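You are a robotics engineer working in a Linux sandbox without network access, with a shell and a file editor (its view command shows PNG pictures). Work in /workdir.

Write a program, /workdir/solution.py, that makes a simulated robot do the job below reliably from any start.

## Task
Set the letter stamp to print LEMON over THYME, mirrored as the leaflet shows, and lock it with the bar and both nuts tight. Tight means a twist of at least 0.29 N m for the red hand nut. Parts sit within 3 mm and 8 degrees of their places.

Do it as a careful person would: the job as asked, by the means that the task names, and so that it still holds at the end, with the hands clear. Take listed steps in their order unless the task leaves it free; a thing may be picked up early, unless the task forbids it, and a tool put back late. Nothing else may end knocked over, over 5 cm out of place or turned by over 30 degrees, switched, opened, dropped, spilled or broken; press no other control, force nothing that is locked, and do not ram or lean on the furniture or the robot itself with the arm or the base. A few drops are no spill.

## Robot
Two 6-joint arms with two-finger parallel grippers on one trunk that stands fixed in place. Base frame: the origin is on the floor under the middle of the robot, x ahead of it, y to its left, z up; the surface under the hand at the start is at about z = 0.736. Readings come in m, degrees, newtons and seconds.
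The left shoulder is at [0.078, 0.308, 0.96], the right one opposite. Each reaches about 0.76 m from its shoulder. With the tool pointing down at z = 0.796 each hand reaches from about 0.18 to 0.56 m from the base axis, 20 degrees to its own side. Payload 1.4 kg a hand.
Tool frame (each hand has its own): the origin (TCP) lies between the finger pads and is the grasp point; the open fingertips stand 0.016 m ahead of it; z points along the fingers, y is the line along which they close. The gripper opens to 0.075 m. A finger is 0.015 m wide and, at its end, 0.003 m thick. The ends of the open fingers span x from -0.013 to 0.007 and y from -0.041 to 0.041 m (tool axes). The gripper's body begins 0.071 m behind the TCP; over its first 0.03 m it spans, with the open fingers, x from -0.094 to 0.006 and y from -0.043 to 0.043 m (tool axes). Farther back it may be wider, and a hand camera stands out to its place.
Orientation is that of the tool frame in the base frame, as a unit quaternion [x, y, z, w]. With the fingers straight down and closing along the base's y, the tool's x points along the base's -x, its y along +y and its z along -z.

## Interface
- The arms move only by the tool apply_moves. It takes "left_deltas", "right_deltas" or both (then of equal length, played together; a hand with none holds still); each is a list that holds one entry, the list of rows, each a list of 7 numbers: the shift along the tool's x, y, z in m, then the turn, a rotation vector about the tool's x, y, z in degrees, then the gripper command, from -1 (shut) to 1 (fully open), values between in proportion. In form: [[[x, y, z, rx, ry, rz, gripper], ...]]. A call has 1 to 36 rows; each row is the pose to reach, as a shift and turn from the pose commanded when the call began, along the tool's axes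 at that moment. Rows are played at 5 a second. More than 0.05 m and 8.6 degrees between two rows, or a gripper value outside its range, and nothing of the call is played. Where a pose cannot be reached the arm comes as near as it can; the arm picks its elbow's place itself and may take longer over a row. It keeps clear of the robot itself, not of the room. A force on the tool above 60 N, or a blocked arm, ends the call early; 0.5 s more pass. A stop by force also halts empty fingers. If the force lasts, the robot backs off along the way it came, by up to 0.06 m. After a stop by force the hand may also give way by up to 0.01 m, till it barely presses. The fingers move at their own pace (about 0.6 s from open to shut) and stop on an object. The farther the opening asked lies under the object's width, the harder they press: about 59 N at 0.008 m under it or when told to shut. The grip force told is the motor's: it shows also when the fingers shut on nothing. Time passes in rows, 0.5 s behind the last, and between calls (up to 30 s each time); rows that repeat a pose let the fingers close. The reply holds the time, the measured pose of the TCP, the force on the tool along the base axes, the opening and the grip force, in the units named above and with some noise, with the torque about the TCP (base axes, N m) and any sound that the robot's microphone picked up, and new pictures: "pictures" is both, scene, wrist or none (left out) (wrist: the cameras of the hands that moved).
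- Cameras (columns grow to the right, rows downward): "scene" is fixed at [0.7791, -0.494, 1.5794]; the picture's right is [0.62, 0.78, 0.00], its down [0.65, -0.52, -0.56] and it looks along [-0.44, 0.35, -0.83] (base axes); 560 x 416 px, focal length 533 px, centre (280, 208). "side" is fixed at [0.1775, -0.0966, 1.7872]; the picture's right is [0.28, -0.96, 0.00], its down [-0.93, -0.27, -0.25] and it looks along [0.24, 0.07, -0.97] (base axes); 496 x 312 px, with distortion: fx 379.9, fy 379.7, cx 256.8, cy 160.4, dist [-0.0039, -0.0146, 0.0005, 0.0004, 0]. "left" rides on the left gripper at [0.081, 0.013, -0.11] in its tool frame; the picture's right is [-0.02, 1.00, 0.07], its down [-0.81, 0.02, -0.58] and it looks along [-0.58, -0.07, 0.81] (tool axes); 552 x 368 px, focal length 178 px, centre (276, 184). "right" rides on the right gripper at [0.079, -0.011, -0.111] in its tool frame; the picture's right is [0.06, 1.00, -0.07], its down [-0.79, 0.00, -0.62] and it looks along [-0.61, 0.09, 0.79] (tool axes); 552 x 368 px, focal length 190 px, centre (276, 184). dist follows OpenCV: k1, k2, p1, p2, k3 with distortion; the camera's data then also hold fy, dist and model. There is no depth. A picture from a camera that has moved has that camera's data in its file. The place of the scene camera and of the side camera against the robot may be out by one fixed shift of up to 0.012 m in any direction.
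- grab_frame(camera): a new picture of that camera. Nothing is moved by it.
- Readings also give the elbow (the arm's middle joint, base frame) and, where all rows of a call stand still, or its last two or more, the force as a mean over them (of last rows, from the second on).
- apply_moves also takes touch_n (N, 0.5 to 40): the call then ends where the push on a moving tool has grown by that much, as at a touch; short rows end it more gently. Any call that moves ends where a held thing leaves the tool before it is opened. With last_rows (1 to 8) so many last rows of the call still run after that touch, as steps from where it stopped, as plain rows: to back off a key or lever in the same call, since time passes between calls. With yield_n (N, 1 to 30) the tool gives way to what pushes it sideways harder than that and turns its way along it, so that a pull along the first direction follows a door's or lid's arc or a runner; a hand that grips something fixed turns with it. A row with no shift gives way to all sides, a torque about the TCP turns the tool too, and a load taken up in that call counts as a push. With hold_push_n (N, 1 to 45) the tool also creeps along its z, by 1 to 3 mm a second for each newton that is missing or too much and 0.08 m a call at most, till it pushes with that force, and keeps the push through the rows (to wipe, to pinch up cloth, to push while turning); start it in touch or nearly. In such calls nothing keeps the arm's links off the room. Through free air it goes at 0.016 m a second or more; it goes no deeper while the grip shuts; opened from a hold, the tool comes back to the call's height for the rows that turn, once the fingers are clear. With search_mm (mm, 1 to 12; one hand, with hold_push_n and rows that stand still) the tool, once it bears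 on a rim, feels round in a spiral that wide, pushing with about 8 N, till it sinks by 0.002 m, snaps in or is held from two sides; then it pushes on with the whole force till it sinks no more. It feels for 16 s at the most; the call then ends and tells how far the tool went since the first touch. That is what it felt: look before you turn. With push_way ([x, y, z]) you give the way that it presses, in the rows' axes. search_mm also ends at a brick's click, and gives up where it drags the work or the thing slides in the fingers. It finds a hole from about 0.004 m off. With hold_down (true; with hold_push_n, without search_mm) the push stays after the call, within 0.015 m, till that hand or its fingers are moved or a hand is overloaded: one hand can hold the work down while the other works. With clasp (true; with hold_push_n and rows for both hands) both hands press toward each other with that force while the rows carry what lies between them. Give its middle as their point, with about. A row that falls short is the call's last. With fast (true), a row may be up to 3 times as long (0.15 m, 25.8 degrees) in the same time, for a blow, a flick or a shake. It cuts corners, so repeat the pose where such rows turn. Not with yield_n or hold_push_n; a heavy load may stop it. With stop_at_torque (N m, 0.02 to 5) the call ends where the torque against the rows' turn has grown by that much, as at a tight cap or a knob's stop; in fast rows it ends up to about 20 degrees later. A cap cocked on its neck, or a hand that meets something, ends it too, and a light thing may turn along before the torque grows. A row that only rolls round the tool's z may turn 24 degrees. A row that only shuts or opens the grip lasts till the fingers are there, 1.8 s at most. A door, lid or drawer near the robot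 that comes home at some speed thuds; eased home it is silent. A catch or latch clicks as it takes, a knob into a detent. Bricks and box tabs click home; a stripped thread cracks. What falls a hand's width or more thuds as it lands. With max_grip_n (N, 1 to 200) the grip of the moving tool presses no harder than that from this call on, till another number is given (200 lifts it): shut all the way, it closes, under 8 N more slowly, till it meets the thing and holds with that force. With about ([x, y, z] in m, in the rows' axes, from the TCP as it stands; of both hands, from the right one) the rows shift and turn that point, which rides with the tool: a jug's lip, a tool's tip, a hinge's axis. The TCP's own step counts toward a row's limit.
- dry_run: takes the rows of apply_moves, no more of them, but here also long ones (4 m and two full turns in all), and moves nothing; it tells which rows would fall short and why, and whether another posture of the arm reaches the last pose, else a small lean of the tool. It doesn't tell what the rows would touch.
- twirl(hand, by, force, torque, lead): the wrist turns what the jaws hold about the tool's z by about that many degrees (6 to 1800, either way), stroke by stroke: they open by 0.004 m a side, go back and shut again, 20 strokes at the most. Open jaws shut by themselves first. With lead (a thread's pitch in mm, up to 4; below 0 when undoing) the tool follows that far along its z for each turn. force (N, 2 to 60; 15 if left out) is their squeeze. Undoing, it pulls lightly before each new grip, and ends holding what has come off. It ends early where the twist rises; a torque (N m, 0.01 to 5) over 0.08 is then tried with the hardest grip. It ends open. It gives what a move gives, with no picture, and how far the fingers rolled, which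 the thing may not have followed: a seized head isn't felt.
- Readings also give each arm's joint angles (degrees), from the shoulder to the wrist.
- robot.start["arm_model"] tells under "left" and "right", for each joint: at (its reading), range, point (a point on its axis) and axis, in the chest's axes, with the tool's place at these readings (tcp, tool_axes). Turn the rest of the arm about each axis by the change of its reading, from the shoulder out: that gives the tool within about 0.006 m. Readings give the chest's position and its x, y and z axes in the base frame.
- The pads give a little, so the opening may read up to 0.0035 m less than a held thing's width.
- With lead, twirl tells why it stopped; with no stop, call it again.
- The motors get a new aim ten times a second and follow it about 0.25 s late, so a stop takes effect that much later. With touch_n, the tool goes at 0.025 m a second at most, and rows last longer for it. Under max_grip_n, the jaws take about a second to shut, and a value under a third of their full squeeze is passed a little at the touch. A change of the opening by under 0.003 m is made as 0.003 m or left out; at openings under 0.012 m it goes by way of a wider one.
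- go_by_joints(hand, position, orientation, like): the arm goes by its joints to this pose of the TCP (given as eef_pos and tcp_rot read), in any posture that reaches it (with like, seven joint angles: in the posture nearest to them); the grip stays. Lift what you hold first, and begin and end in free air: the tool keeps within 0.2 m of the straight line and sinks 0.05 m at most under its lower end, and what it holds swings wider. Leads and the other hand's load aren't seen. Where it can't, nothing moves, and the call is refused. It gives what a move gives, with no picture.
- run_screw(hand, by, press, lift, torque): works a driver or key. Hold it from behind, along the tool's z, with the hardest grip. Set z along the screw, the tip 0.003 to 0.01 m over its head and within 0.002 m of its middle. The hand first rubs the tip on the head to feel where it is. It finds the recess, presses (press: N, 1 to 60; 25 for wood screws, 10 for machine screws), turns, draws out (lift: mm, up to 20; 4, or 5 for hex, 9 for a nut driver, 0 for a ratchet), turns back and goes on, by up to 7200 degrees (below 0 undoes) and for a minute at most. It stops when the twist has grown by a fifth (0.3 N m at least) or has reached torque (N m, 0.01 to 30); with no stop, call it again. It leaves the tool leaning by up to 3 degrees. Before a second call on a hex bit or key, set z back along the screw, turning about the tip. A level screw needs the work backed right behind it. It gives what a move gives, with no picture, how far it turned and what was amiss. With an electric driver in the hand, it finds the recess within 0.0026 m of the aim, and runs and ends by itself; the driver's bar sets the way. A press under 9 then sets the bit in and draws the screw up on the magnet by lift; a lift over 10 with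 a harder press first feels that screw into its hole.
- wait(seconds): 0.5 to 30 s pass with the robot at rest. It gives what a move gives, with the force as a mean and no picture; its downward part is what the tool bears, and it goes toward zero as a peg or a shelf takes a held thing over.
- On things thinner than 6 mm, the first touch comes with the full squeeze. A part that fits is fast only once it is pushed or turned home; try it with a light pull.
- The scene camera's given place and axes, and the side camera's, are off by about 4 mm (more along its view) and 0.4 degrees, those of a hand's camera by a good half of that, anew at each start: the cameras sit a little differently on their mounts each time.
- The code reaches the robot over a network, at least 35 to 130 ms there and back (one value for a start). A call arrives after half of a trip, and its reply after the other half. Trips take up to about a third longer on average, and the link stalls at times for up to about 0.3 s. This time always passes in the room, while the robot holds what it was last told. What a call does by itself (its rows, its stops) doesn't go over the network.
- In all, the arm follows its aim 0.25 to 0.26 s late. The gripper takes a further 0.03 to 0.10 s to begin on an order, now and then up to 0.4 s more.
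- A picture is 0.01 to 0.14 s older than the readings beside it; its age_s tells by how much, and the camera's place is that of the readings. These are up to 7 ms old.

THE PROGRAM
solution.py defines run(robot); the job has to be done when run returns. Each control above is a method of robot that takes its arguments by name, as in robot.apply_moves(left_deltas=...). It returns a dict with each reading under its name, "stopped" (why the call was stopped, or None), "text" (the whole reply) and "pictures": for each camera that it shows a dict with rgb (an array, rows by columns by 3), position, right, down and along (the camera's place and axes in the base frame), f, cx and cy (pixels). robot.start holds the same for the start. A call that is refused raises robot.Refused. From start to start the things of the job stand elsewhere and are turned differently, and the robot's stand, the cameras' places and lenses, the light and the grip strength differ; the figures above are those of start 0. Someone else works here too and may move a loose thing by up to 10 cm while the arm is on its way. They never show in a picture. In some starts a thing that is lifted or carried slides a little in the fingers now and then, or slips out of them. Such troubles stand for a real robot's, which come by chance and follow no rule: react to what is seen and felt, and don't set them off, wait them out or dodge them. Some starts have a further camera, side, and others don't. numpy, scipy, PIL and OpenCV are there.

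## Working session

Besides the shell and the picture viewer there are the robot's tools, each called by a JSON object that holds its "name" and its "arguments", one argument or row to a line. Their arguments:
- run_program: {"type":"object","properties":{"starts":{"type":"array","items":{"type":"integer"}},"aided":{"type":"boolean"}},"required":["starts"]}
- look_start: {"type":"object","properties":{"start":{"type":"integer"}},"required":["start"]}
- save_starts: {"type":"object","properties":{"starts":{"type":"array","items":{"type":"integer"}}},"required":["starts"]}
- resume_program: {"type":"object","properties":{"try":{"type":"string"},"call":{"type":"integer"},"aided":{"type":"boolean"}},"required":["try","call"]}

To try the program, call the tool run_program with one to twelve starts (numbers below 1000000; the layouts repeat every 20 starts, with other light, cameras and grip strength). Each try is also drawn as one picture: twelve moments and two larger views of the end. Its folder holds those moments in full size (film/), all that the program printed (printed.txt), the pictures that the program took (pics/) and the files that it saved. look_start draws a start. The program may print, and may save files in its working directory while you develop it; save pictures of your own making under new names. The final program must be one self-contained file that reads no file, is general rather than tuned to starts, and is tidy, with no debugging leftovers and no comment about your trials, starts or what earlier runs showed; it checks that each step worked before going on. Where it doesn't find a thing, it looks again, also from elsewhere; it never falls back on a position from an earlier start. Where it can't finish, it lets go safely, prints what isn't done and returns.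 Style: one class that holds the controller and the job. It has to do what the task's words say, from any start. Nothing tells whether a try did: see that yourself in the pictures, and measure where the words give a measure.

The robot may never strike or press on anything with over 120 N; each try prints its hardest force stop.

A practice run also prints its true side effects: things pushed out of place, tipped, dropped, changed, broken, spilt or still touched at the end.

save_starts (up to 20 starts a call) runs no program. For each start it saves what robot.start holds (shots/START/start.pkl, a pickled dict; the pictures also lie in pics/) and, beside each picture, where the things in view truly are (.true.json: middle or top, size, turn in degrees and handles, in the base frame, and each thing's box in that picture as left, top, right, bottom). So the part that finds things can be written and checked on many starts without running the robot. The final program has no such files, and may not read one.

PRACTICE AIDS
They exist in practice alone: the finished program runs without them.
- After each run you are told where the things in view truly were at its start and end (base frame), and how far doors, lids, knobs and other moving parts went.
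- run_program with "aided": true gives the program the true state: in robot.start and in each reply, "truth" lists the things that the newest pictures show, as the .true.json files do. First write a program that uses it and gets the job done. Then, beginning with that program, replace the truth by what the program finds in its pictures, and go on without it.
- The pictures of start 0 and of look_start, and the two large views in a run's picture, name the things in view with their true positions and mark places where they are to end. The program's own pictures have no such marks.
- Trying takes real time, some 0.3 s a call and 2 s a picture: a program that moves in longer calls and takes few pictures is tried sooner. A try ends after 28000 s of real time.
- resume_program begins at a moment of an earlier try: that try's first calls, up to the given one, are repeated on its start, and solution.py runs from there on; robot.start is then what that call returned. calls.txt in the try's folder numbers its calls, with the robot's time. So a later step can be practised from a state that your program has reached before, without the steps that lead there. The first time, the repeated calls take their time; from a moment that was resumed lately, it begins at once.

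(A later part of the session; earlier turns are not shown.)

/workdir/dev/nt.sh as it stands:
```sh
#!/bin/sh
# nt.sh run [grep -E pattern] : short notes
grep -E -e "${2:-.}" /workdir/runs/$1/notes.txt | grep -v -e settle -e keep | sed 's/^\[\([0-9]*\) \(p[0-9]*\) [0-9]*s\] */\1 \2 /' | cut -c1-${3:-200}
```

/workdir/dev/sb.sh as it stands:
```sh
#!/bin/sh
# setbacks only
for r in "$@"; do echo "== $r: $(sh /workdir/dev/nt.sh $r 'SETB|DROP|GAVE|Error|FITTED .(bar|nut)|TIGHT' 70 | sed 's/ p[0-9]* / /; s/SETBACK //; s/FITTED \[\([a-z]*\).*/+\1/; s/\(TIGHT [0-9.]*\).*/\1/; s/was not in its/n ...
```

{"name": "run_program", "arguments": {
  "starts": [317,321,323,324,325,326,328,329,332,334,337,339],
  "aided": true
}}

```text
start 317: the program ran to its end; ended at 1996 s after 1139 calls; force stops 0; side effects: none; picture: runs/047_start317/film.png
truly, at the start (base frame, m): letter stamp block middle [0.647, -0.188, 0.775], turned -64.0 degrees; letter l block middle [0.528, -0.13, 0.767], turned -138.0 degrees; letter e block middle [0.435, -0.451, 0.767], turned 17.0 degrees; letter m block middle [0.455, -0.14, 0.767], turned -65.0 degrees; letter o block middle [0.554, -0.165, 0.767], turned -152.0 degrees; letter n block middle [0.524, -0.279, 0.767], turned 160.0 degrees; letter t block middle [0.472, 0.04, 0.767], turned -39.0 degrees; letter h block middle [0.57, 0.057, 0.771], turned 44.0 degrees; letter y block middle [0.556, -0.33, 0.767], turned -69.0 degrees; letter m block middle [0.476, -0.101, 0.767], turned -131.0 degrees; letter e block middle [0.49, -0.03, 0.767], turned -145.0 degrees; brass lock bar middle [0.503, -0.248, 0.754], turned -91.0 degrees; red hand nut middle [0.744, -0.217, 0.756], turned 73.0 degrees; red hand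 nut middle [0.47, -0.397, 0.756], turned -107.0 degrees; letter a block middle [0.598, 0.027, 0.771], turned -91.0 degrees; short type mat middle [0.627, -0.439, 0.752], turned -92.0 degrees
truly, at the end (base frame, m): letter stamp block middle [0.467, -0.004, 0.775], turned -107.0 degrees; letter l block middle [0.46, 0.034, 0.791], turned 73.0 degrees; letter e block middle [0.474, -0.041, 0.791], turned 73.0 degrees; letter m block middle [0.479, -0.025, 0.791], turned 73.0 degrees; letter o block middle [0.445, -0.015, 0.791], turned -107.0 degrees; letter n block middle [0.44, -0.031, 0.791], turned -107.0 degrees; letter t block middle [0.494, 0.024, 0.791], turned 73.0 degrees; letter h block middle [0.489, 0.007, 0.791], turned 73.0 degrees; letter y block middle [0.484, -0.009, 0.791], turned 73.0 degrees; letter m block middle [0.45, 0.002, 0.791], turned 73.0 degrees; letter e block middle [0.456, 0.017, 0.791], turned 73.0 degrees; brass lock bar middle [0.467, -0.003, 0.787], turned 73.0 degrees; red hand nut middle [0.489, 0.068, 0.798], turned -152.0 degrees; red hand nut middle [0.445, -0.075, 0.798], turned -77.0 degrees; short type mat middle [0.627, -0.439, 0.752], turned -92.0 degrees

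start 321: the program ran to its end; ended at 1597 s after 933 calls; force stops 0; side effects: none; picture: runs/047_start321/film.png
truly, at the start (base frame, m): letter stamp block middle [0.513, -0.127, 0.756], turned -83.0 degrees; letter l block middle [0.358, 0.071, 0.748], turned -57.0 degrees; letter e block middle [0.573, -0.059, 0.748], turned 173.0 degrees; letter m block middle [0.655, -0.066, 0.748], turned -19.0 degrees; letter o block middle [0.446, 0.213, 0.752], turned 115.0 degrees; letter n block middle [0.646, -0.179, 0.748], turned -73.0 degrees; letter t block middle [0.655, 0.145, 0.748], turned 25.0 degrees; letter h block middle [0.606, -0.218, 0.748], turned 144.0 degrees; letter y block middle [0.436, -0.382, 0.748], turned 170.0 degrees; letter m block middle [0.374, 0.145, 0.748], turned -4.0 degrees; letter e block middle [0.571, -0.48, 0.748], turned 22.0 degrees; brass lock bar middle [0.391, -0.112, 0.736], turned -71.0 degrees; red hand nut middle [0.389, 0.011, 0.739], turned -8.0 degrees; red hand nut middle [0.382, -0.229, 0.739], turned 73.0 degrees; letter a block middle [0.495, 0.108, 0.752], turned -85.0 degrees; long type mat middle [0.524, 0.139, 0.734], turned -79.0 degrees
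truly, at the end (base frame, m): letter stamp block middle [0.414, -0.11, 0.756], turned -75.0 degrees; letter l block middle [0.389, -0.083, 0.772], turned 104.0 degrees; letter e block middle [0.393, -0.099, 0.772], turned 104.0 degrees; letter m block middle [0.397, -0.114, 0.772], turned 105.0 degrees; letter o block middle [0.402, -0.13, 0.772], turned -75.0 degrees; letter n block middle [0.406, -0.145, 0.772], turned -75.0 degrees; letter t block middle [0.422, -0.075, 0.772], turned 104.0 degrees; letter h block middle [0.426, -0.091, 0.772], turned 104.0 degrees; letter y block middle [0.43, -0.106, 0.772], turned 104.0 degrees; letter m block middle [0.434, -0.122, 0.772], turned 104.0 degrees; letter e block middle [0.438, -0.137, 0.772], turned 104.0 degrees; brass lock bar middle [0.414, -0.11, 0.767], turned -76.0 degrees; red hand nut middle [0.396, -0.042, 0.778], turned 36.0 degrees; red hand nut middle [0.432, -0.178, 0.778], turned -81.0 degrees; short type mat middle [0.574, -0.342, 0.734], turned -87.0 degrees; letter a block middle [0.495, 0.108, 0.752], turned -85.0 degrees

start 323: the program ran to its end; ended at 1773 s after 1050 calls; force stops 0; side effects: none; picture: runs/047_start323/film.png
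truly, at the start (base frame, m): letter stamp block middle [0.527, -0.191, 0.756], turned -171.0 degrees; letter l block middle [0.352, 0.088, 0.748], turned 137.0 degrees; letter e block middle [0.413, -0.288, 0.748], turned -35.0 degrees; letter m block middle [0.358, -0.432, 0.748], turned 26.0 degrees; letter o block middle [0.415, 0.087, 0.75], turned 91.0 degrees; letter n block middle [0.509, -0.02, 0.748], turned 70.0 degrees; letter t block middle [0.364, 0.178, 0.748], turned -14.0 degrees; letter h block middle [0.654, -0.128, 0.748], turned 113.0 degrees; letter y block middle [0.421, -0.078, 0.748], turned 179.0 degrees; letter m block middle [0.699, -0.344, 0.748], turned 153.0 degrees; letter e block middle [0.526, -0.062, 0.748], turned 39.0 degrees; brass lock bar middle [0.369, -0.078, 0.736], turned -85.0 degrees; red hand nut middle [0.696, 0.133, 0.738], turned 168.0 degrees; red hand nut middle [0.316, -0.054, 0.738], turned 106.0 degrees; short type mat middle [0.536, -0.345, 0.734], turned -86.0 degrees; letter r block middle [0.534, 0.156, 0.752], turned -84.0 degrees
truly, at the end (base frame, m): letter stamp block middle [0.398, -0.083, 0.756], turned 105.0 degrees; letter l block middle [0.423, -0.11, 0.772], turned -75.0 degrees; letter e block middle [0.419, -0.094, 0.772], turned -75.0 degrees; letter m block middle [0.414, -0.079, 0.772], turned -76.0 degrees; letter o block middle [0.41, -0.063, 0.772], turned -75.0 degrees; letter n block middle [0.406, -0.047, 0.772], turned -75.0 degrees; letter t block middle [0.39, -0.119, 0.772], turned -75.0 degrees; letter h block middle [0.386, -0.103, 0.772], turned -76.0 degrees; letter y block middle [0.382, -0.087, 0.772], turned -76.0 degrees; letter m block middle [0.378, -0.072, 0.772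], turned -75.0 degrees; letter e block middle [0.374, -0.056, 0.772], turned -76.0 degrees; brass lock bar middle [0.398, -0.084, 0.767], turned -75.0 degrees; red hand nut middle [0.38, -0.014, 0.778], turned -165.0 degrees; red hand nut middle [0.416, -0.152, 0.778], turned -7.0 degrees; short type mat middle [0.536, -0.345, 0.734], turned -86.0 degrees; letter a block middle [0.468, 0.101, 0.752], turned -91.0 degrees

start 324: the program ran to its end; ended at 1621 s after 940 calls; force stops 0; side effects: none; picture: runs/047_start324/film.png
truly, at the start (base frame, m): letter stamp block middle [0.502, -0.185, 0.758], turned -52.0 degrees; letter l block middle [0.584, 0.297, 0.749], turned 169.0 degrees; letter e block middle [0.508, -0.37, 0.753], turned -148.0 degrees; letter m block middle [0.311, -0.067, 0.749], turned -145.0 degrees; letter o block middle [0.649, -0.201, 0.749], turned -63.0 degrees; letter n block middle [0.309, -0.44, 0.749], turned 66.0 degrees; letter t block middle [0.382, 0.084, 0.749], turned -86.0 degrees; letter h block middle [0.351, -0.21, 0.749], turned -66.0 degrees; letter y block middle [0.608, -0.436, 0.749], turned -25.0 degrees; letter m block middle [0.634, -0.117, 0.749], turned 180.0 degrees; letter e block middle [0.701, 0.162, 0.749], turned -118.0 degrees; brass lock bar middle [0.384, -0.105, 0.736], turned -92.0 degrees; red hand nut middle [0.4, 0.161, 0.739], turned 102.0 degrees; red hand nut middle [0.352, -0.269, 0.739], turned 124.0 degrees; letter a block middle [0.495, 0.082, 0.753], turned -98.0 degrees; short type mat middle [0.491, -0.417, 0.734], turned -83.0 degrees
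truly, at the end (base frame, m): letter stamp block middle [0.389, -0.089, 0.758], turned -87.0 degrees; letter l block middle [0.369, -0.055, 0.774], turned 93.0 degrees; letter e block middle [0.37, -0.073, 0.774], turned 93.0 degrees; letter m block middle [0.408, -0.105, 0.774], turned 94.0 degrees; letter o block middle [0.372, -0.107, 0.774], turned 94.0 degrees; letter n block middle [0.373, -0.124, 0.774], turned 93.0 degrees; letter t block middle [0.405, -0.053, 0.774], turned 93.0 degrees; letter h block middle [0.406, -0.07, 0.774], turned -87.0 degrees; letter y block middle [0.407, -0.088, 0.774], turned 94.0 degrees; letter m block middle [0.371, -0.09, 0.774], turned 93.0 degrees; letter e block middle [0.409, -0.122, 0.774], turned 94.0 degrees; brass lock bar middle [0.389, -0.088, 0.77], turned -86.0 degrees; red hand nut middle [0.385, -0.013, 0.781], turned -87.0 degrees; red hand nut middle [0.394, -0.165, 0.781], turned -66.0 degrees; short type mat middle [0.491, -0.417, 0.734], turned -83.0 degrees; letter a block middle [0.495, 0.082, 0.753], turned -98.0 degrees

start 325: the program ran to its end; ended at 1827 s after 1069 calls; force stops 0; side effects: none; picture: runs/047_start325/film.png
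truly, at the start (base frame, m): letter stamp block middle [0.414, -0.191, 0.764], turned 89.0 degrees; letter l block middle [0.527, -0.134, 0.756], turned -162.0 degrees; letter e block middle [0.201, -0.368, 0.756], turned -143.0 degrees; letter m block middle [0.506, -0.101, 0.756], turned -60.0 degrees; letter o block middle [0.255, 0.115, 0.756], turned -141.0 degrees; letter n block middle [0.26, -0.388, 0.756], turned 112.0 degrees; letter t block middle [0.551, -0.231, 0.756], turned 54.0 degrees; letter h block middle [0.486, -0.522, 0.756], turned 80.0 degrees; letter y block middle [0.432, -0.073, 0.756], turned -111.0 degrees; letter m block middle [0.346, -0.098, 0.756], turned 30.0 degrees; letter e block middle [0.541, 0.044, 0.756], turned -102.0 degrees; brass lock bar middle [0.243, -0.255, 0.744], turned -94.0 degrees; red hand nut middle [0.535, 0.195, 0.746], turned -109.0 degrees; red hand nut middle [0.316, -0.208, 0.746], turned 46.0 degrees; letter a block middle [0.377, 0.044, 0.76], turned -95.0 degrees; long type mat middle [0.412, 0.069, 0.742], turned -90.0 degrees
truly, at the end (base frame, m): letter stamp block middle [0.306, -0.142, 0.764], turned 105.0 degrees; letter l block middle [0.331, -0.17, 0.78], turned -75.0 degrees; letter e block middle [0.28, -0.115, 0.78], turned -73.0 degrees; letter m block middle [0.322, -0.138, 0.78], turned -75.0 degrees; letter o block middle [0.318, -0.121, 0.78], turned -75.0 degrees; letter n block middle [0.314, -0.105, 0.78], turned -75.0 degrees; letter t block middle [0.298, -0.178, 0.78], turned -75.0 degrees; letter h block middle [0.294, -0.163, 0.78], turned -75.0 degrees; letter y block middle [0.29, -0.146, 0.78], turned -76.0 degrees; letter m block middle [0.285, -0.131, 0.78],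 turned -74.0 degrees; letter e block middle [0.327, -0.154, 0.78], turned -75.0 degrees; brass lock bar middle [0.306, -0.142, 0.776], turned 106.0 degrees; red hand nut middle [0.287, -0.072, 0.786], turned -48.0 degrees; red hand nut middle [0.325, -0.212, 0.786], turned -155.0 degrees; short type mat middle [0.412, -0.406, 0.742], turned -90.0 degrees; letter r block middle [0.447, 0.094, 0.76], turned -88.0 degrees

start 326: the program ran to its end; ended at 1900 s after 1067 calls; force stops 0; side effects: none; picture: runs/047_start326/film.png
truly, at the start (base frame, m): letter stamp block middle [0.546, -0.028, 0.764], turned -172.0 degrees; letter l block middle [0.702, -0.281, 0.756], turned 93.0 degrees; letter e block middle [0.461, 0.337, 0.756], turned 179.0 degrees; letter m block middle [0.489, -0.119, 0.756], turned 120.0 degrees; letter o block middle [0.625, 0.183, 0.756], turned 4.0 degrees; letter n block middle [0.507, -0.477, 0.756], turned -146.0 degrees; letter t block middle [0.672, 0.09, 0.756], turned -4.0 degrees; letter h block middle [0.353, 0.039, 0.756], turned 23.0 degrees; letter y block middle [0.432, -0.195, 0.756], turned -65.0 degrees; letter m block middle [0.353, 0.106, 0.756], turned -10.0 degrees; letter e block middle [0.691, 0.229, 0.756], turned 29.0 degrees; brass lock bar middle [0.404, -0.059, 0.743], turned -89.0 degrees; red hand nut middle [0.385, -0.216, 0.745], turned -38.0 degrees; red hand nut middle [0.381, -0.336, 0.745], turned 74.0 degrees; letter a block middle [0.489, 0.142, 0.76], turned -90.0 degrees; long type mat middle [0.522, 0.17, 0.741], turned -85.0 degrees
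truly, at the end (base frame, m): letter stamp block middle [0.351, 0.131, 0.764], turned 71.0 degrees; letter l block middle [0.356, 0.093, 0.781], turned -108.0 degrees; letter e block middle [0.362, 0.109, 0.781], turned -109.0 degrees; letter m block middle [0.368, 0.125, 0.781], turned -109.0 degrees; letter o block middle [0.373, 0.142, 0.781], turned -109.0 degrees; letter n block middle [0.379, 0.158, 0.781], turned -108.0 degrees; letter t block middle [0.323, 0.104, 0.781], turned -108.0 degrees; letter h block middle [0.329, 0.12, 0.781], turned -109.0 degrees; letter y block middle [0.334, 0.137, 0.781], turned -109.0 degrees; letter m block middle [0.339, 0.153, 0.781], turned -108.0 degrees; letter e block middle [0.345, 0.17, 0.781], turned -109.0 degrees; brass lock bar middle [0.351, 0.132, 0.776], turned -109.0 degrees; red hand nut middle [0.375, 0.202, 0.787], turned 161.0 degrees; red hand nut middle [0.326, 0.06, 0.787], turned 103.0 degrees; letter a block middle [0.489, 0.142, 0.76], turned -90.0 degrees; short type mat middle [0.566, -0.303, 0.741], turned -85.0 degrees

start 328: the program ran to its end; ended at 1637 s after 978 calls; force stops 0; side effects: none; picture: runs/047_start328/film.png
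truly, at the start (base frame, m): letter stamp block middle [0.498, -0.089, 0.764], turned -81.0 degrees; letter l block middle [0.58, -0.216, 0.755], turned 131.0 degrees; letter e block middle [0.383, -0.356, 0.755], turned 160.0 degrees; letter m block middle [0.41, -0.019, 0.755], turned -153.0 degrees; letter o block middle [0.637, 0.232, 0.755], turned 2.0 degrees; letter n block middle [0.334, 0.033, 0.755], turned -86.0 degrees; letter t block middle [0.612, -0.182, 0.755], turned 26.0 degrees; letter h block middle [0.35, -0.24, 0.755], turned 47.0 degrees; letter y block middle [0.431, 0.246, 0.759], turned 107.0 degrees; letter m block middle [0.6, -0.073, 0.755], turned -138.0 degrees; letter e block middle [0.54, -0.424, 0.759], turned 54.0 degrees; brass lock bar middle [0.402, -0.136, 0.742], turned -101.0 degrees; red hand nut middle [0.326, -0.132, 0.745], turned -38.0 degrees; red hand nut middle [0.469, -0.229, 0.745], turned 126.0 degrees; letter a block middle [0.474, 0.122, 0.759], turned -92.0 degrees; letter r block middle [0.541, 0.175, 0.759], turned -85.0 degrees
truly, at the end (base frame, m): letter stamp block middle [0.39, -0.08, 0.764], turned -84.0 degrees; letter l block middle [0.369, -0.048, 0.78], turned 96.0 degrees; letter e block middle [0.371, -0.065, 0.78], turned 96.0 degrees; letter m block middle [0.373, -0.082, 0.78], turned 96.0 degrees; letter o block middle [0.375, -0.099, 0.78], turned 96.0 degrees; letter n block middle [0.376, -0.116, 0.78], turned 96.0 degrees; letter t block middle [0.404, -0.045, 0.78], turned 96.0 degrees; letter h block middle [0.406, -0.062, 0.78], turned -84.0 degrees; letter y block middle [0.407, -0.079, 0.78], turned 97.0 degrees; letter m block middle [0.409, -0.096, 0.78], turned 96.0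 degrees; letter e block middle [0.411, -0.113, 0.78], turned 96.0 degrees; brass lock bar middle [0.391, -0.081, 0.775], turned -84.0 degrees; red hand nut middle [0.398, -0.155, 0.786], turned 86.0 degrees; red hand nut middle [0.382, -0.006, 0.786], turned -142.0 degrees; short type mat middle [0.562, -0.355, 0.74], turned -95.0 degrees; letter a block middle [0.474, 0.122, 0.759], turned -92.0 degrees

start 329: the program ran to its end; ended at 1704 s after 998 calls; force stops 0; side effects: none; picture: runs/047_start329/film.png
truly, at the start (base frame, m): letter stamp block middle [0.55, 0.04, 0.761], turned 175.0 degrees; letter l block middle [0.484, 0.15, 0.757], turned -157.0 degrees; letter e block middle [0.385, 0.284, 0.753], turned 111.0 degrees; letter m block middle [0.6, 0.332, 0.757], turned -157.0 degrees; letter o block middle [0.701, 0.312, 0.753], turned -37.0 degrees; letter n block middle [0.354, -0.188, 0.753], turned 44.0 degrees; letter t block middle [0.394, -0.329, 0.753], turned -67.0 degrees; letter h block middle [0.399, 0.084, 0.753], turned -8.0 degrees; letter y block middle [0.535, -0.155, 0.757], turned 106.0 degrees; letter m block middle [0.473, -0.192, 0.756], turned 67.0 degrees; letter e block middle [0.549, 0.388, 0.753], turned 111.0 degrees; brass lock bar middle [0.406, -0.073, 0.74], turned -88.0 degrees; red hand nut middle [0.561, -0.055, 0.742], turned -8.0 degrees; red hand nut middle [0.425, -0.269, 0.742], turned -96.0 degrees; short type mat middle [0.559, -0.216, 0.737], turned -82.0 degrees; letter a block middle [0.512, 0.208, 0.757], turned -90.0 degrees
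truly, at the end (base frame, m): letter stamp block middle [0.413, -0.031, 0.761], turned -125.0 degrees; letter l block middle [0.418, 0.009, 0.778], turned 55.0 degrees; letter e block middle [0.407, -0.069, 0.778], turned 55.0 degrees; letter m block middle [0.398, -0.019, 0.778], turned 55.0 degrees; letter o block middle [0.388, -0.034, 0.778], turned -125.0 degrees; letter n block middle [0.377, -0.048, 0.778], turned 56.0 degrees; letter t block middle [0.447, -0.012, 0.778], turned 55.0 degrees; letter h block middle [0.437, -0.026, 0.778], turned 55.0 degrees; letter y block middle [0.427, -0.04, 0.778], turned 54.0 degrees; letter m block middle [0.417, -0.054, 0.778], turned 55.0 degrees; letter e block middle [0.408, -0.005, 0.778], turned 55.0 degrees; brass lock bar middle [0.412, -0.03, 0.774], turned 54.0 degrees; red hand nut middle [0.457, 0.032, 0.785], turned 10.0 degrees; red hand nut middle [0.368, -0.093, 0.785], turned -102.0 degrees; letter a block middle [0.512, 0.208, 0.757], turned -90.0 degrees; long type mat middle [0.544, 0.236, 0.737], turned -84.0 degrees

start 332: the program ran to its end; ended at 1803 s after 1012 calls; force stops 0; side effects: none; picture: runs/047_start332/film.png
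truly, at the start (base frame, m): letter stamp block middle [0.522, 0.033, 0.766], turned 89.0 degrees; letter l block middle [0.673, -0.286, 0.757], turned -25.0 degrees; letter e block middle [0.455, 0.234, 0.761], turned 90.0 degrees; letter m block middle [0.323, 0.094, 0.757], turned -145.0 degrees; letter o block middle [0.527, -0.265, 0.761], turned 66.0 degrees; letter n block middle [0.447, 0.406, 0.761], turned 67.0 degrees; letter t block middle [0.428, -0.196, 0.757], turned -113.0 degrees; letter h block middle [0.673, -0.105, 0.757], turned 173.0 degrees; letter y block middle [0.669, 0.076, 0.757], turned -170.0 degrees; letter m block middle [0.316, 0.319, 0.757], turned 106.0 degrees; letter e block middle [0.445, 0.129, 0.757], turned 120.0 degrees; brass lock bar middle [0.385, -0.016, 0.745], turned -111.0 degrees; red hand nut middle [0.355, 0.226, 0.747], turned -162.0 degrees; red hand nut middle [0.673, 0.012, 0.747], turned -75.0 degrees; letter a block middle [0.474, 0.3, 0.761], turned -88.0 degrees; long type mat middle [0.505, 0.329, 0.743], turned -83.0 degrees
truly, at the end (base frame, m): letter stamp block middle [0.405, 0.065, 0.766], turned 57.0 degrees; letter l block middle [0.409, 0.102, 0.782], turned 56.0 degrees; letter e block middle [0.401, 0.028, 0.782], turned 57.0 degrees; letter m block middle [0.391, 0.075, 0.782], turned 56.0 degrees; letter o block middle [0.382, 0.06, 0.782], turned 57.0 degrees; letter n block middle [0.373, 0.046, 0.782], turned -123.0 degrees; letter t block middle [0.438, 0.083, 0.782], turned 57.0 degrees; letter h block middle [0.429, 0.069, 0.782], turned -123.0 degrees; letter y block middle [0.42, 0.055, 0.782], turned 57.0 degrees; letter m block middle [0.411, 0.041, 0.782], turned 57.0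 degrees; letter e block middle [0.4, 0.088, 0.782], turned 56.0 degrees; brass lock bar middle [0.406, 0.065, 0.777], turned -123.0 degrees; red hand nut middle [0.445, 0.126, 0.788], turned 100.0 degrees; red hand nut middle [0.365, 0.004, 0.788], turned -69.0 degrees; letter a block middle [0.474, 0.3, 0.761], turned -88.0 degrees; long type mat middle [0.506, 0.329, 0.743], turned -83.0 degrees

start 334: the program ran to its end; ended at 1912 s after 1066 calls; force stops 0; side effects: none; picture: runs/047_start334/film.png
truly, at the start (base frame, m): letter stamp block middle [0.549, -0.13, 0.759], turned -162.0 degrees; letter l block middle [0.657, 0.259, 0.742], turned 77.0 degrees; letter e block middle [0.397, -0.046, 0.751], turned -103.0 degrees; letter m block middle [0.332, -0.021, 0.751], turned 55.0 degrees; letter o block middle [0.503, 0.027, 0.751], turned -62.0 degrees; letter n block middle [0.361, -0.255, 0.751], turned 147.0 degrees; letter t block middle [0.444, 0.191, 0.751], turned 85.0 degrees; letter h block middle [0.37, 0.148, 0.751], turned 18.0 degrees; letter y block middle [0.428, 0.001, 0.751], turned 90.0 degrees; letter m block middle [0.381, -0.349, 0.751], turned 99.0 degrees; letter e block middle [0.447, -0.268, 0.751], turned 86.0 degrees; brass lock bar middle [0.428, -0.163, 0.739], turned -77.0 degrees; red hand nut middle [0.433, 0.054, 0.742], turned 138.0 degrees; red hand nut middle [0.377, -0.172, 0.742], turned -95.0 degrees; letter a block middle [0.535, 0.146, 0.755], turned -92.0 degrees; short type mat middle [0.558, -0.346, 0.738], turned -87.0 degrees
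truly, at the end (base frame, m): letter stamp block middle [0.407, -0.067, 0.759], turned 104.0 degrees; letter l block middle [0.43, -0.093, 0.774], turned -77.0 degrees; letter e block middle [0.384, -0.04, 0.774], turned -76.0 degrees; letter m block middle [0.423, -0.062, 0.774], turned -77.0 degrees; letter o block middle [0.419, -0.047, 0.774], turned 104.0 degrees; letter n block middle [0.416, -0.032, 0.774], turned 103.0 degrees; letter t block middle [0.399, -0.101, 0.774], turned -77.0 degrees; letter h block middle [0.395, -0.085, 0.774], turned -77.0 degrees; letter y block middle [0.392, -0.07, 0.774], turned -77.0 degrees; letter m block middle [0.388, -0.055, 0.774], turned -76.0 degrees; letter e block middle [0.427, -0.078, 0.774], turned -76.0 degrees; brass lock bar middle [0.407, -0.067, 0.77], turned -76.0 degrees; red hand nut middle [0.423, -0.133, 0.779], turned -148.0 degrees; red hand nut middle [0.391, -0.001, 0.779], turned -67.0 degrees; short type mat middle [0.558, -0.346, 0.738], turned -87.0 degrees; letter a block middle [0.534, 0.145, 0.755], turned -91.0 degrees

start 337: the program ran to its end; ended at 1499 s after 882 calls; force stops 0; side effects: ls type4 on the floor; picture: runs/047_start337/film.png
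truly, at the start (base frame, m): letter stamp block middle [0.647, -0.188, 0.775], turned -64.0 degrees; letter l block middle [0.528, -0.13, 0.767], turned -138.0 degrees; letter e block middle [0.435, -0.451, 0.767], turned 17.0 degrees; letter m block middle [0.455, -0.14, 0.767], turned -65.0 degrees; letter o block middle [0.554, -0.165, 0.767], turned -152.0 degrees; letter n block middle [0.524, -0.279, 0.767], turned 160.0 degrees; letter t block middle [0.472, 0.04, 0.767], turned -39.0 degrees; letter h block middle [0.57, 0.057, 0.771], turned 44.0 degrees; letter y block middle [0.556, -0.33, 0.767], turned -69.0 degrees; letter m block middle [0.476, -0.101, 0.767], turned -131.0 degrees; letter e block middle [0.49, -0.03, 0.767], turned -145.0 degrees; brass lock bar middle [0.503, -0.248, 0.754], turned -91.0 degrees; red hand nut middle [0.744, -0.217, 0.756], turned 73.0 degrees; red hand nut middle [0.47, -0.397, 0.756], turned -107.0 degrees; letter a block middle [0.598, 0.027, 0.771], turned -91.0 degrees; long type mat middle [0.631, 0.055, 0.752], turned -85.0 degrees
truly, at the end (base frame, m): letter stamp block middle [0.46, -0.041, 0.775], turned -91.0 degrees; letter l block middle [0.443, -0.007, 0.791], turned 89.0 degrees; letter e block middle [0.483, -0.085, 0.794], turned 88.0 degrees; letter m block middle [0.479, -0.066, 0.797], turned 95.0 degrees; letter o block middle [0.18, 0.016, 0.053], turned -97.0 degrees; letter n block middle [0.312, -0.079, 0.02], turned 67.0 degrees; letter t block middle [0.557, 0.007, 0.76], turned -175.0 degrees; letter h block middle [0.478, -0.025, 0.791], turned 89.0 degrees; letter y block middle [0.478, -0.042, 0.794], turned 89.0 degrees; letter m block middle [0.442, -0.041, 0.794], turned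 89.0 degrees; letter e block middle [0.443, -0.024, 0.791], turned 89.0 degrees; brass lock bar middle [0.457, -0.042, 0.81], turned -91.0 degrees; red hand nut middle [0.744, -0.217, 0.756], turned 73.0 degrees; red hand nut middle [0.47, -0.397, 0.756], turned -107.0 degrees; short type mat middle [0.627, -0.439, 0.752], turned -92.0 degrees
Not done, as the stamp is not in view: nut, nut

start 339: the program ran to its end; ended at 1656 s after 978 calls; force stops 0; side effects: none; picture: runs/047_start339/film.png
truly, at the start (base frame, m): letter stamp block middle [0.42, -0.045, 0.758], turned -110.0 degrees; letter l block middle [0.244, 0.255, 0.75], turned -135.0 degrees; letter e block middle [0.582, 0.084, 0.75], turned 8.0 degrees; letter m block middle [0.548, -0.177, 0.754], turned -18.0 degrees; letter o block middle [0.505, 0.141, 0.754], turned 177.0 degrees; letter n block middle [0.321, 0.064, 0.75], turned 33.0 degrees; letter t block middle [0.617, 0.181, 0.75], turned 86.0 degrees; letter h block middle [0.422, -0.187, 0.754], turned 19.0 degrees; letter y block middle [0.369, 0.136, 0.754], turned 31.0 degrees; letter m block middle [0.319, -0.257, 0.75], turned -167.0 degrees; letter e block middle [0.549, -0.046, 0.75], turned -46.0 degrees; brass lock bar middle [0.294, -0.075, 0.738], turned -97.0 degrees; red hand nut middle [0.514, 0.386, 0.74], turned -161.0 degrees; red hand nut middle [0.484, -0.41, 0.74], turned 134.0 degrees; letter a block middle [0.401, 0.18, 0.754], turned -87.0 degrees; long type mat middle [0.432, 0.21, 0.736], turned -82.0 degrees
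truly, at the end (base frame, m): letter stamp block middle [0.394, -0.047, 0.758], turned -102.0 degrees; letter l block middle [0.385, -0.012, 0.773], turned 77.0 degrees; letter e block middle [0.382, -0.027, 0.773], turned 78.0 degrees; letter m block middle [0.407, -0.066, 0.773], turned 77.0 degrees; letter o block middle [0.375, -0.059, 0.773], turned 78.0 degrees; letter n block middle [0.371, -0.074, 0.773], turned -103.0 degrees; letter t block middle [0.418, -0.019, 0.773], turned 78.0 degrees; letter h block middle [0.414, -0.035, 0.773], turned 78.0 degrees; letter y block middle [0.411, -0.051, 0.773], turned 78.0 degrees; letter m block middle [0.378, -0.043, 0.773], turned 77.0 degrees; letter e block middle [0.404, -0.082, 0.773], turned 77.0 degrees; brass lock bar middle [0.395, -0.047, 0.769], turned -103.0 degrees; red hand nut middle [0.379, -0.115, 0.779], turned -19.0 degrees; red hand nut middle [0.41, 0.021, 0.779], turned -6.0 degrees; letter a block middle [0.401, 0.18, 0.754], turned -87.0 degrees; letter r block middle [0.463, 0.24, 0.754], turned -80.0 degrees
```

```bash
cd /workdir; ls; ls runs | tail -30; sh dev/sb.sh $(ls runs | grep ^047)
```

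```text
__pycache__
dev
pics
runs
shots
solution.py
src
start0
045_start110
045_start112
045_start115
045_start119
045_start214
045_start217
046_start214
046_start301
046_start302
046_start303
046_start306
046_start307
046_start311
046_start313
046_start314
046_start316
046_start317
046_start318
047_start317
047_start321
047_start323
047_start324
047_start325
047_start326
047_start328
047_start329
047_start332
047_start334
047_start337
047_start339
== 047_start317: 176 the load slipped out;176 DROPPED stamp;182 the stamp not in place;711 the bar did not go down;772 +bar;874 +nut;980 TIGHT 0.51;1022 +nut;1132 TIGHT 0.42;
== 047_start321: 607 +bar;646 +nut;766 TIGHT 0.44;807 +nut;926 TIGHT 0.44;
== 047_start323: 668 +bar;677 a part not in place;746 +nut;856 TIGHT 0.43;931 +nut;1043 TIGHT 0.43;
== 047_start324: 467 the hand was hindered;629 +bar;680 +nut;786 TIGHT 0.48;826 +nut;934 TIGHT 0.42;
== 047_start325: 718 +bar;752 +nut;884 TIGHT 0.51;932 +nut;1063 TIGHT 0.42;
== 047_start326: 633 +bar;720 +nut;863 TIGHT 0.57;928 +nut;1061 TIGHT 0.42;
== 047_start328: 648 +bar;686 +nut;802 TIGHT 0.42;872 +nut;971 TIGHT 0.42;
== 047_start329: 568 +bar;635 +nut;762 TIGHT 0.47;863 +nut;992 TIGHT 0.54;
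== 047_start332: 632 +bar;674 +nut;800 TIGHT 0.44;882 +nut;1005 TIGHT 0.42;
== 047_start334: 582 the grip missed;683 +bar;747 +nut;871 TIGHT 0.42;937 +nut;1059 TIGHT 0.49;
== 047_start337: 677 the bar did not go down;714 a part not in place;812 +bar;846 the load slipped out;846 DROPPED stamp;854 the stamp not in place;880 GAVE UP the stamp is not in view;
== 047_start339: 599 +bar;653 +nut;779 TIGHT 0.44;845 +nut;971 TIGHT 0.45;
```

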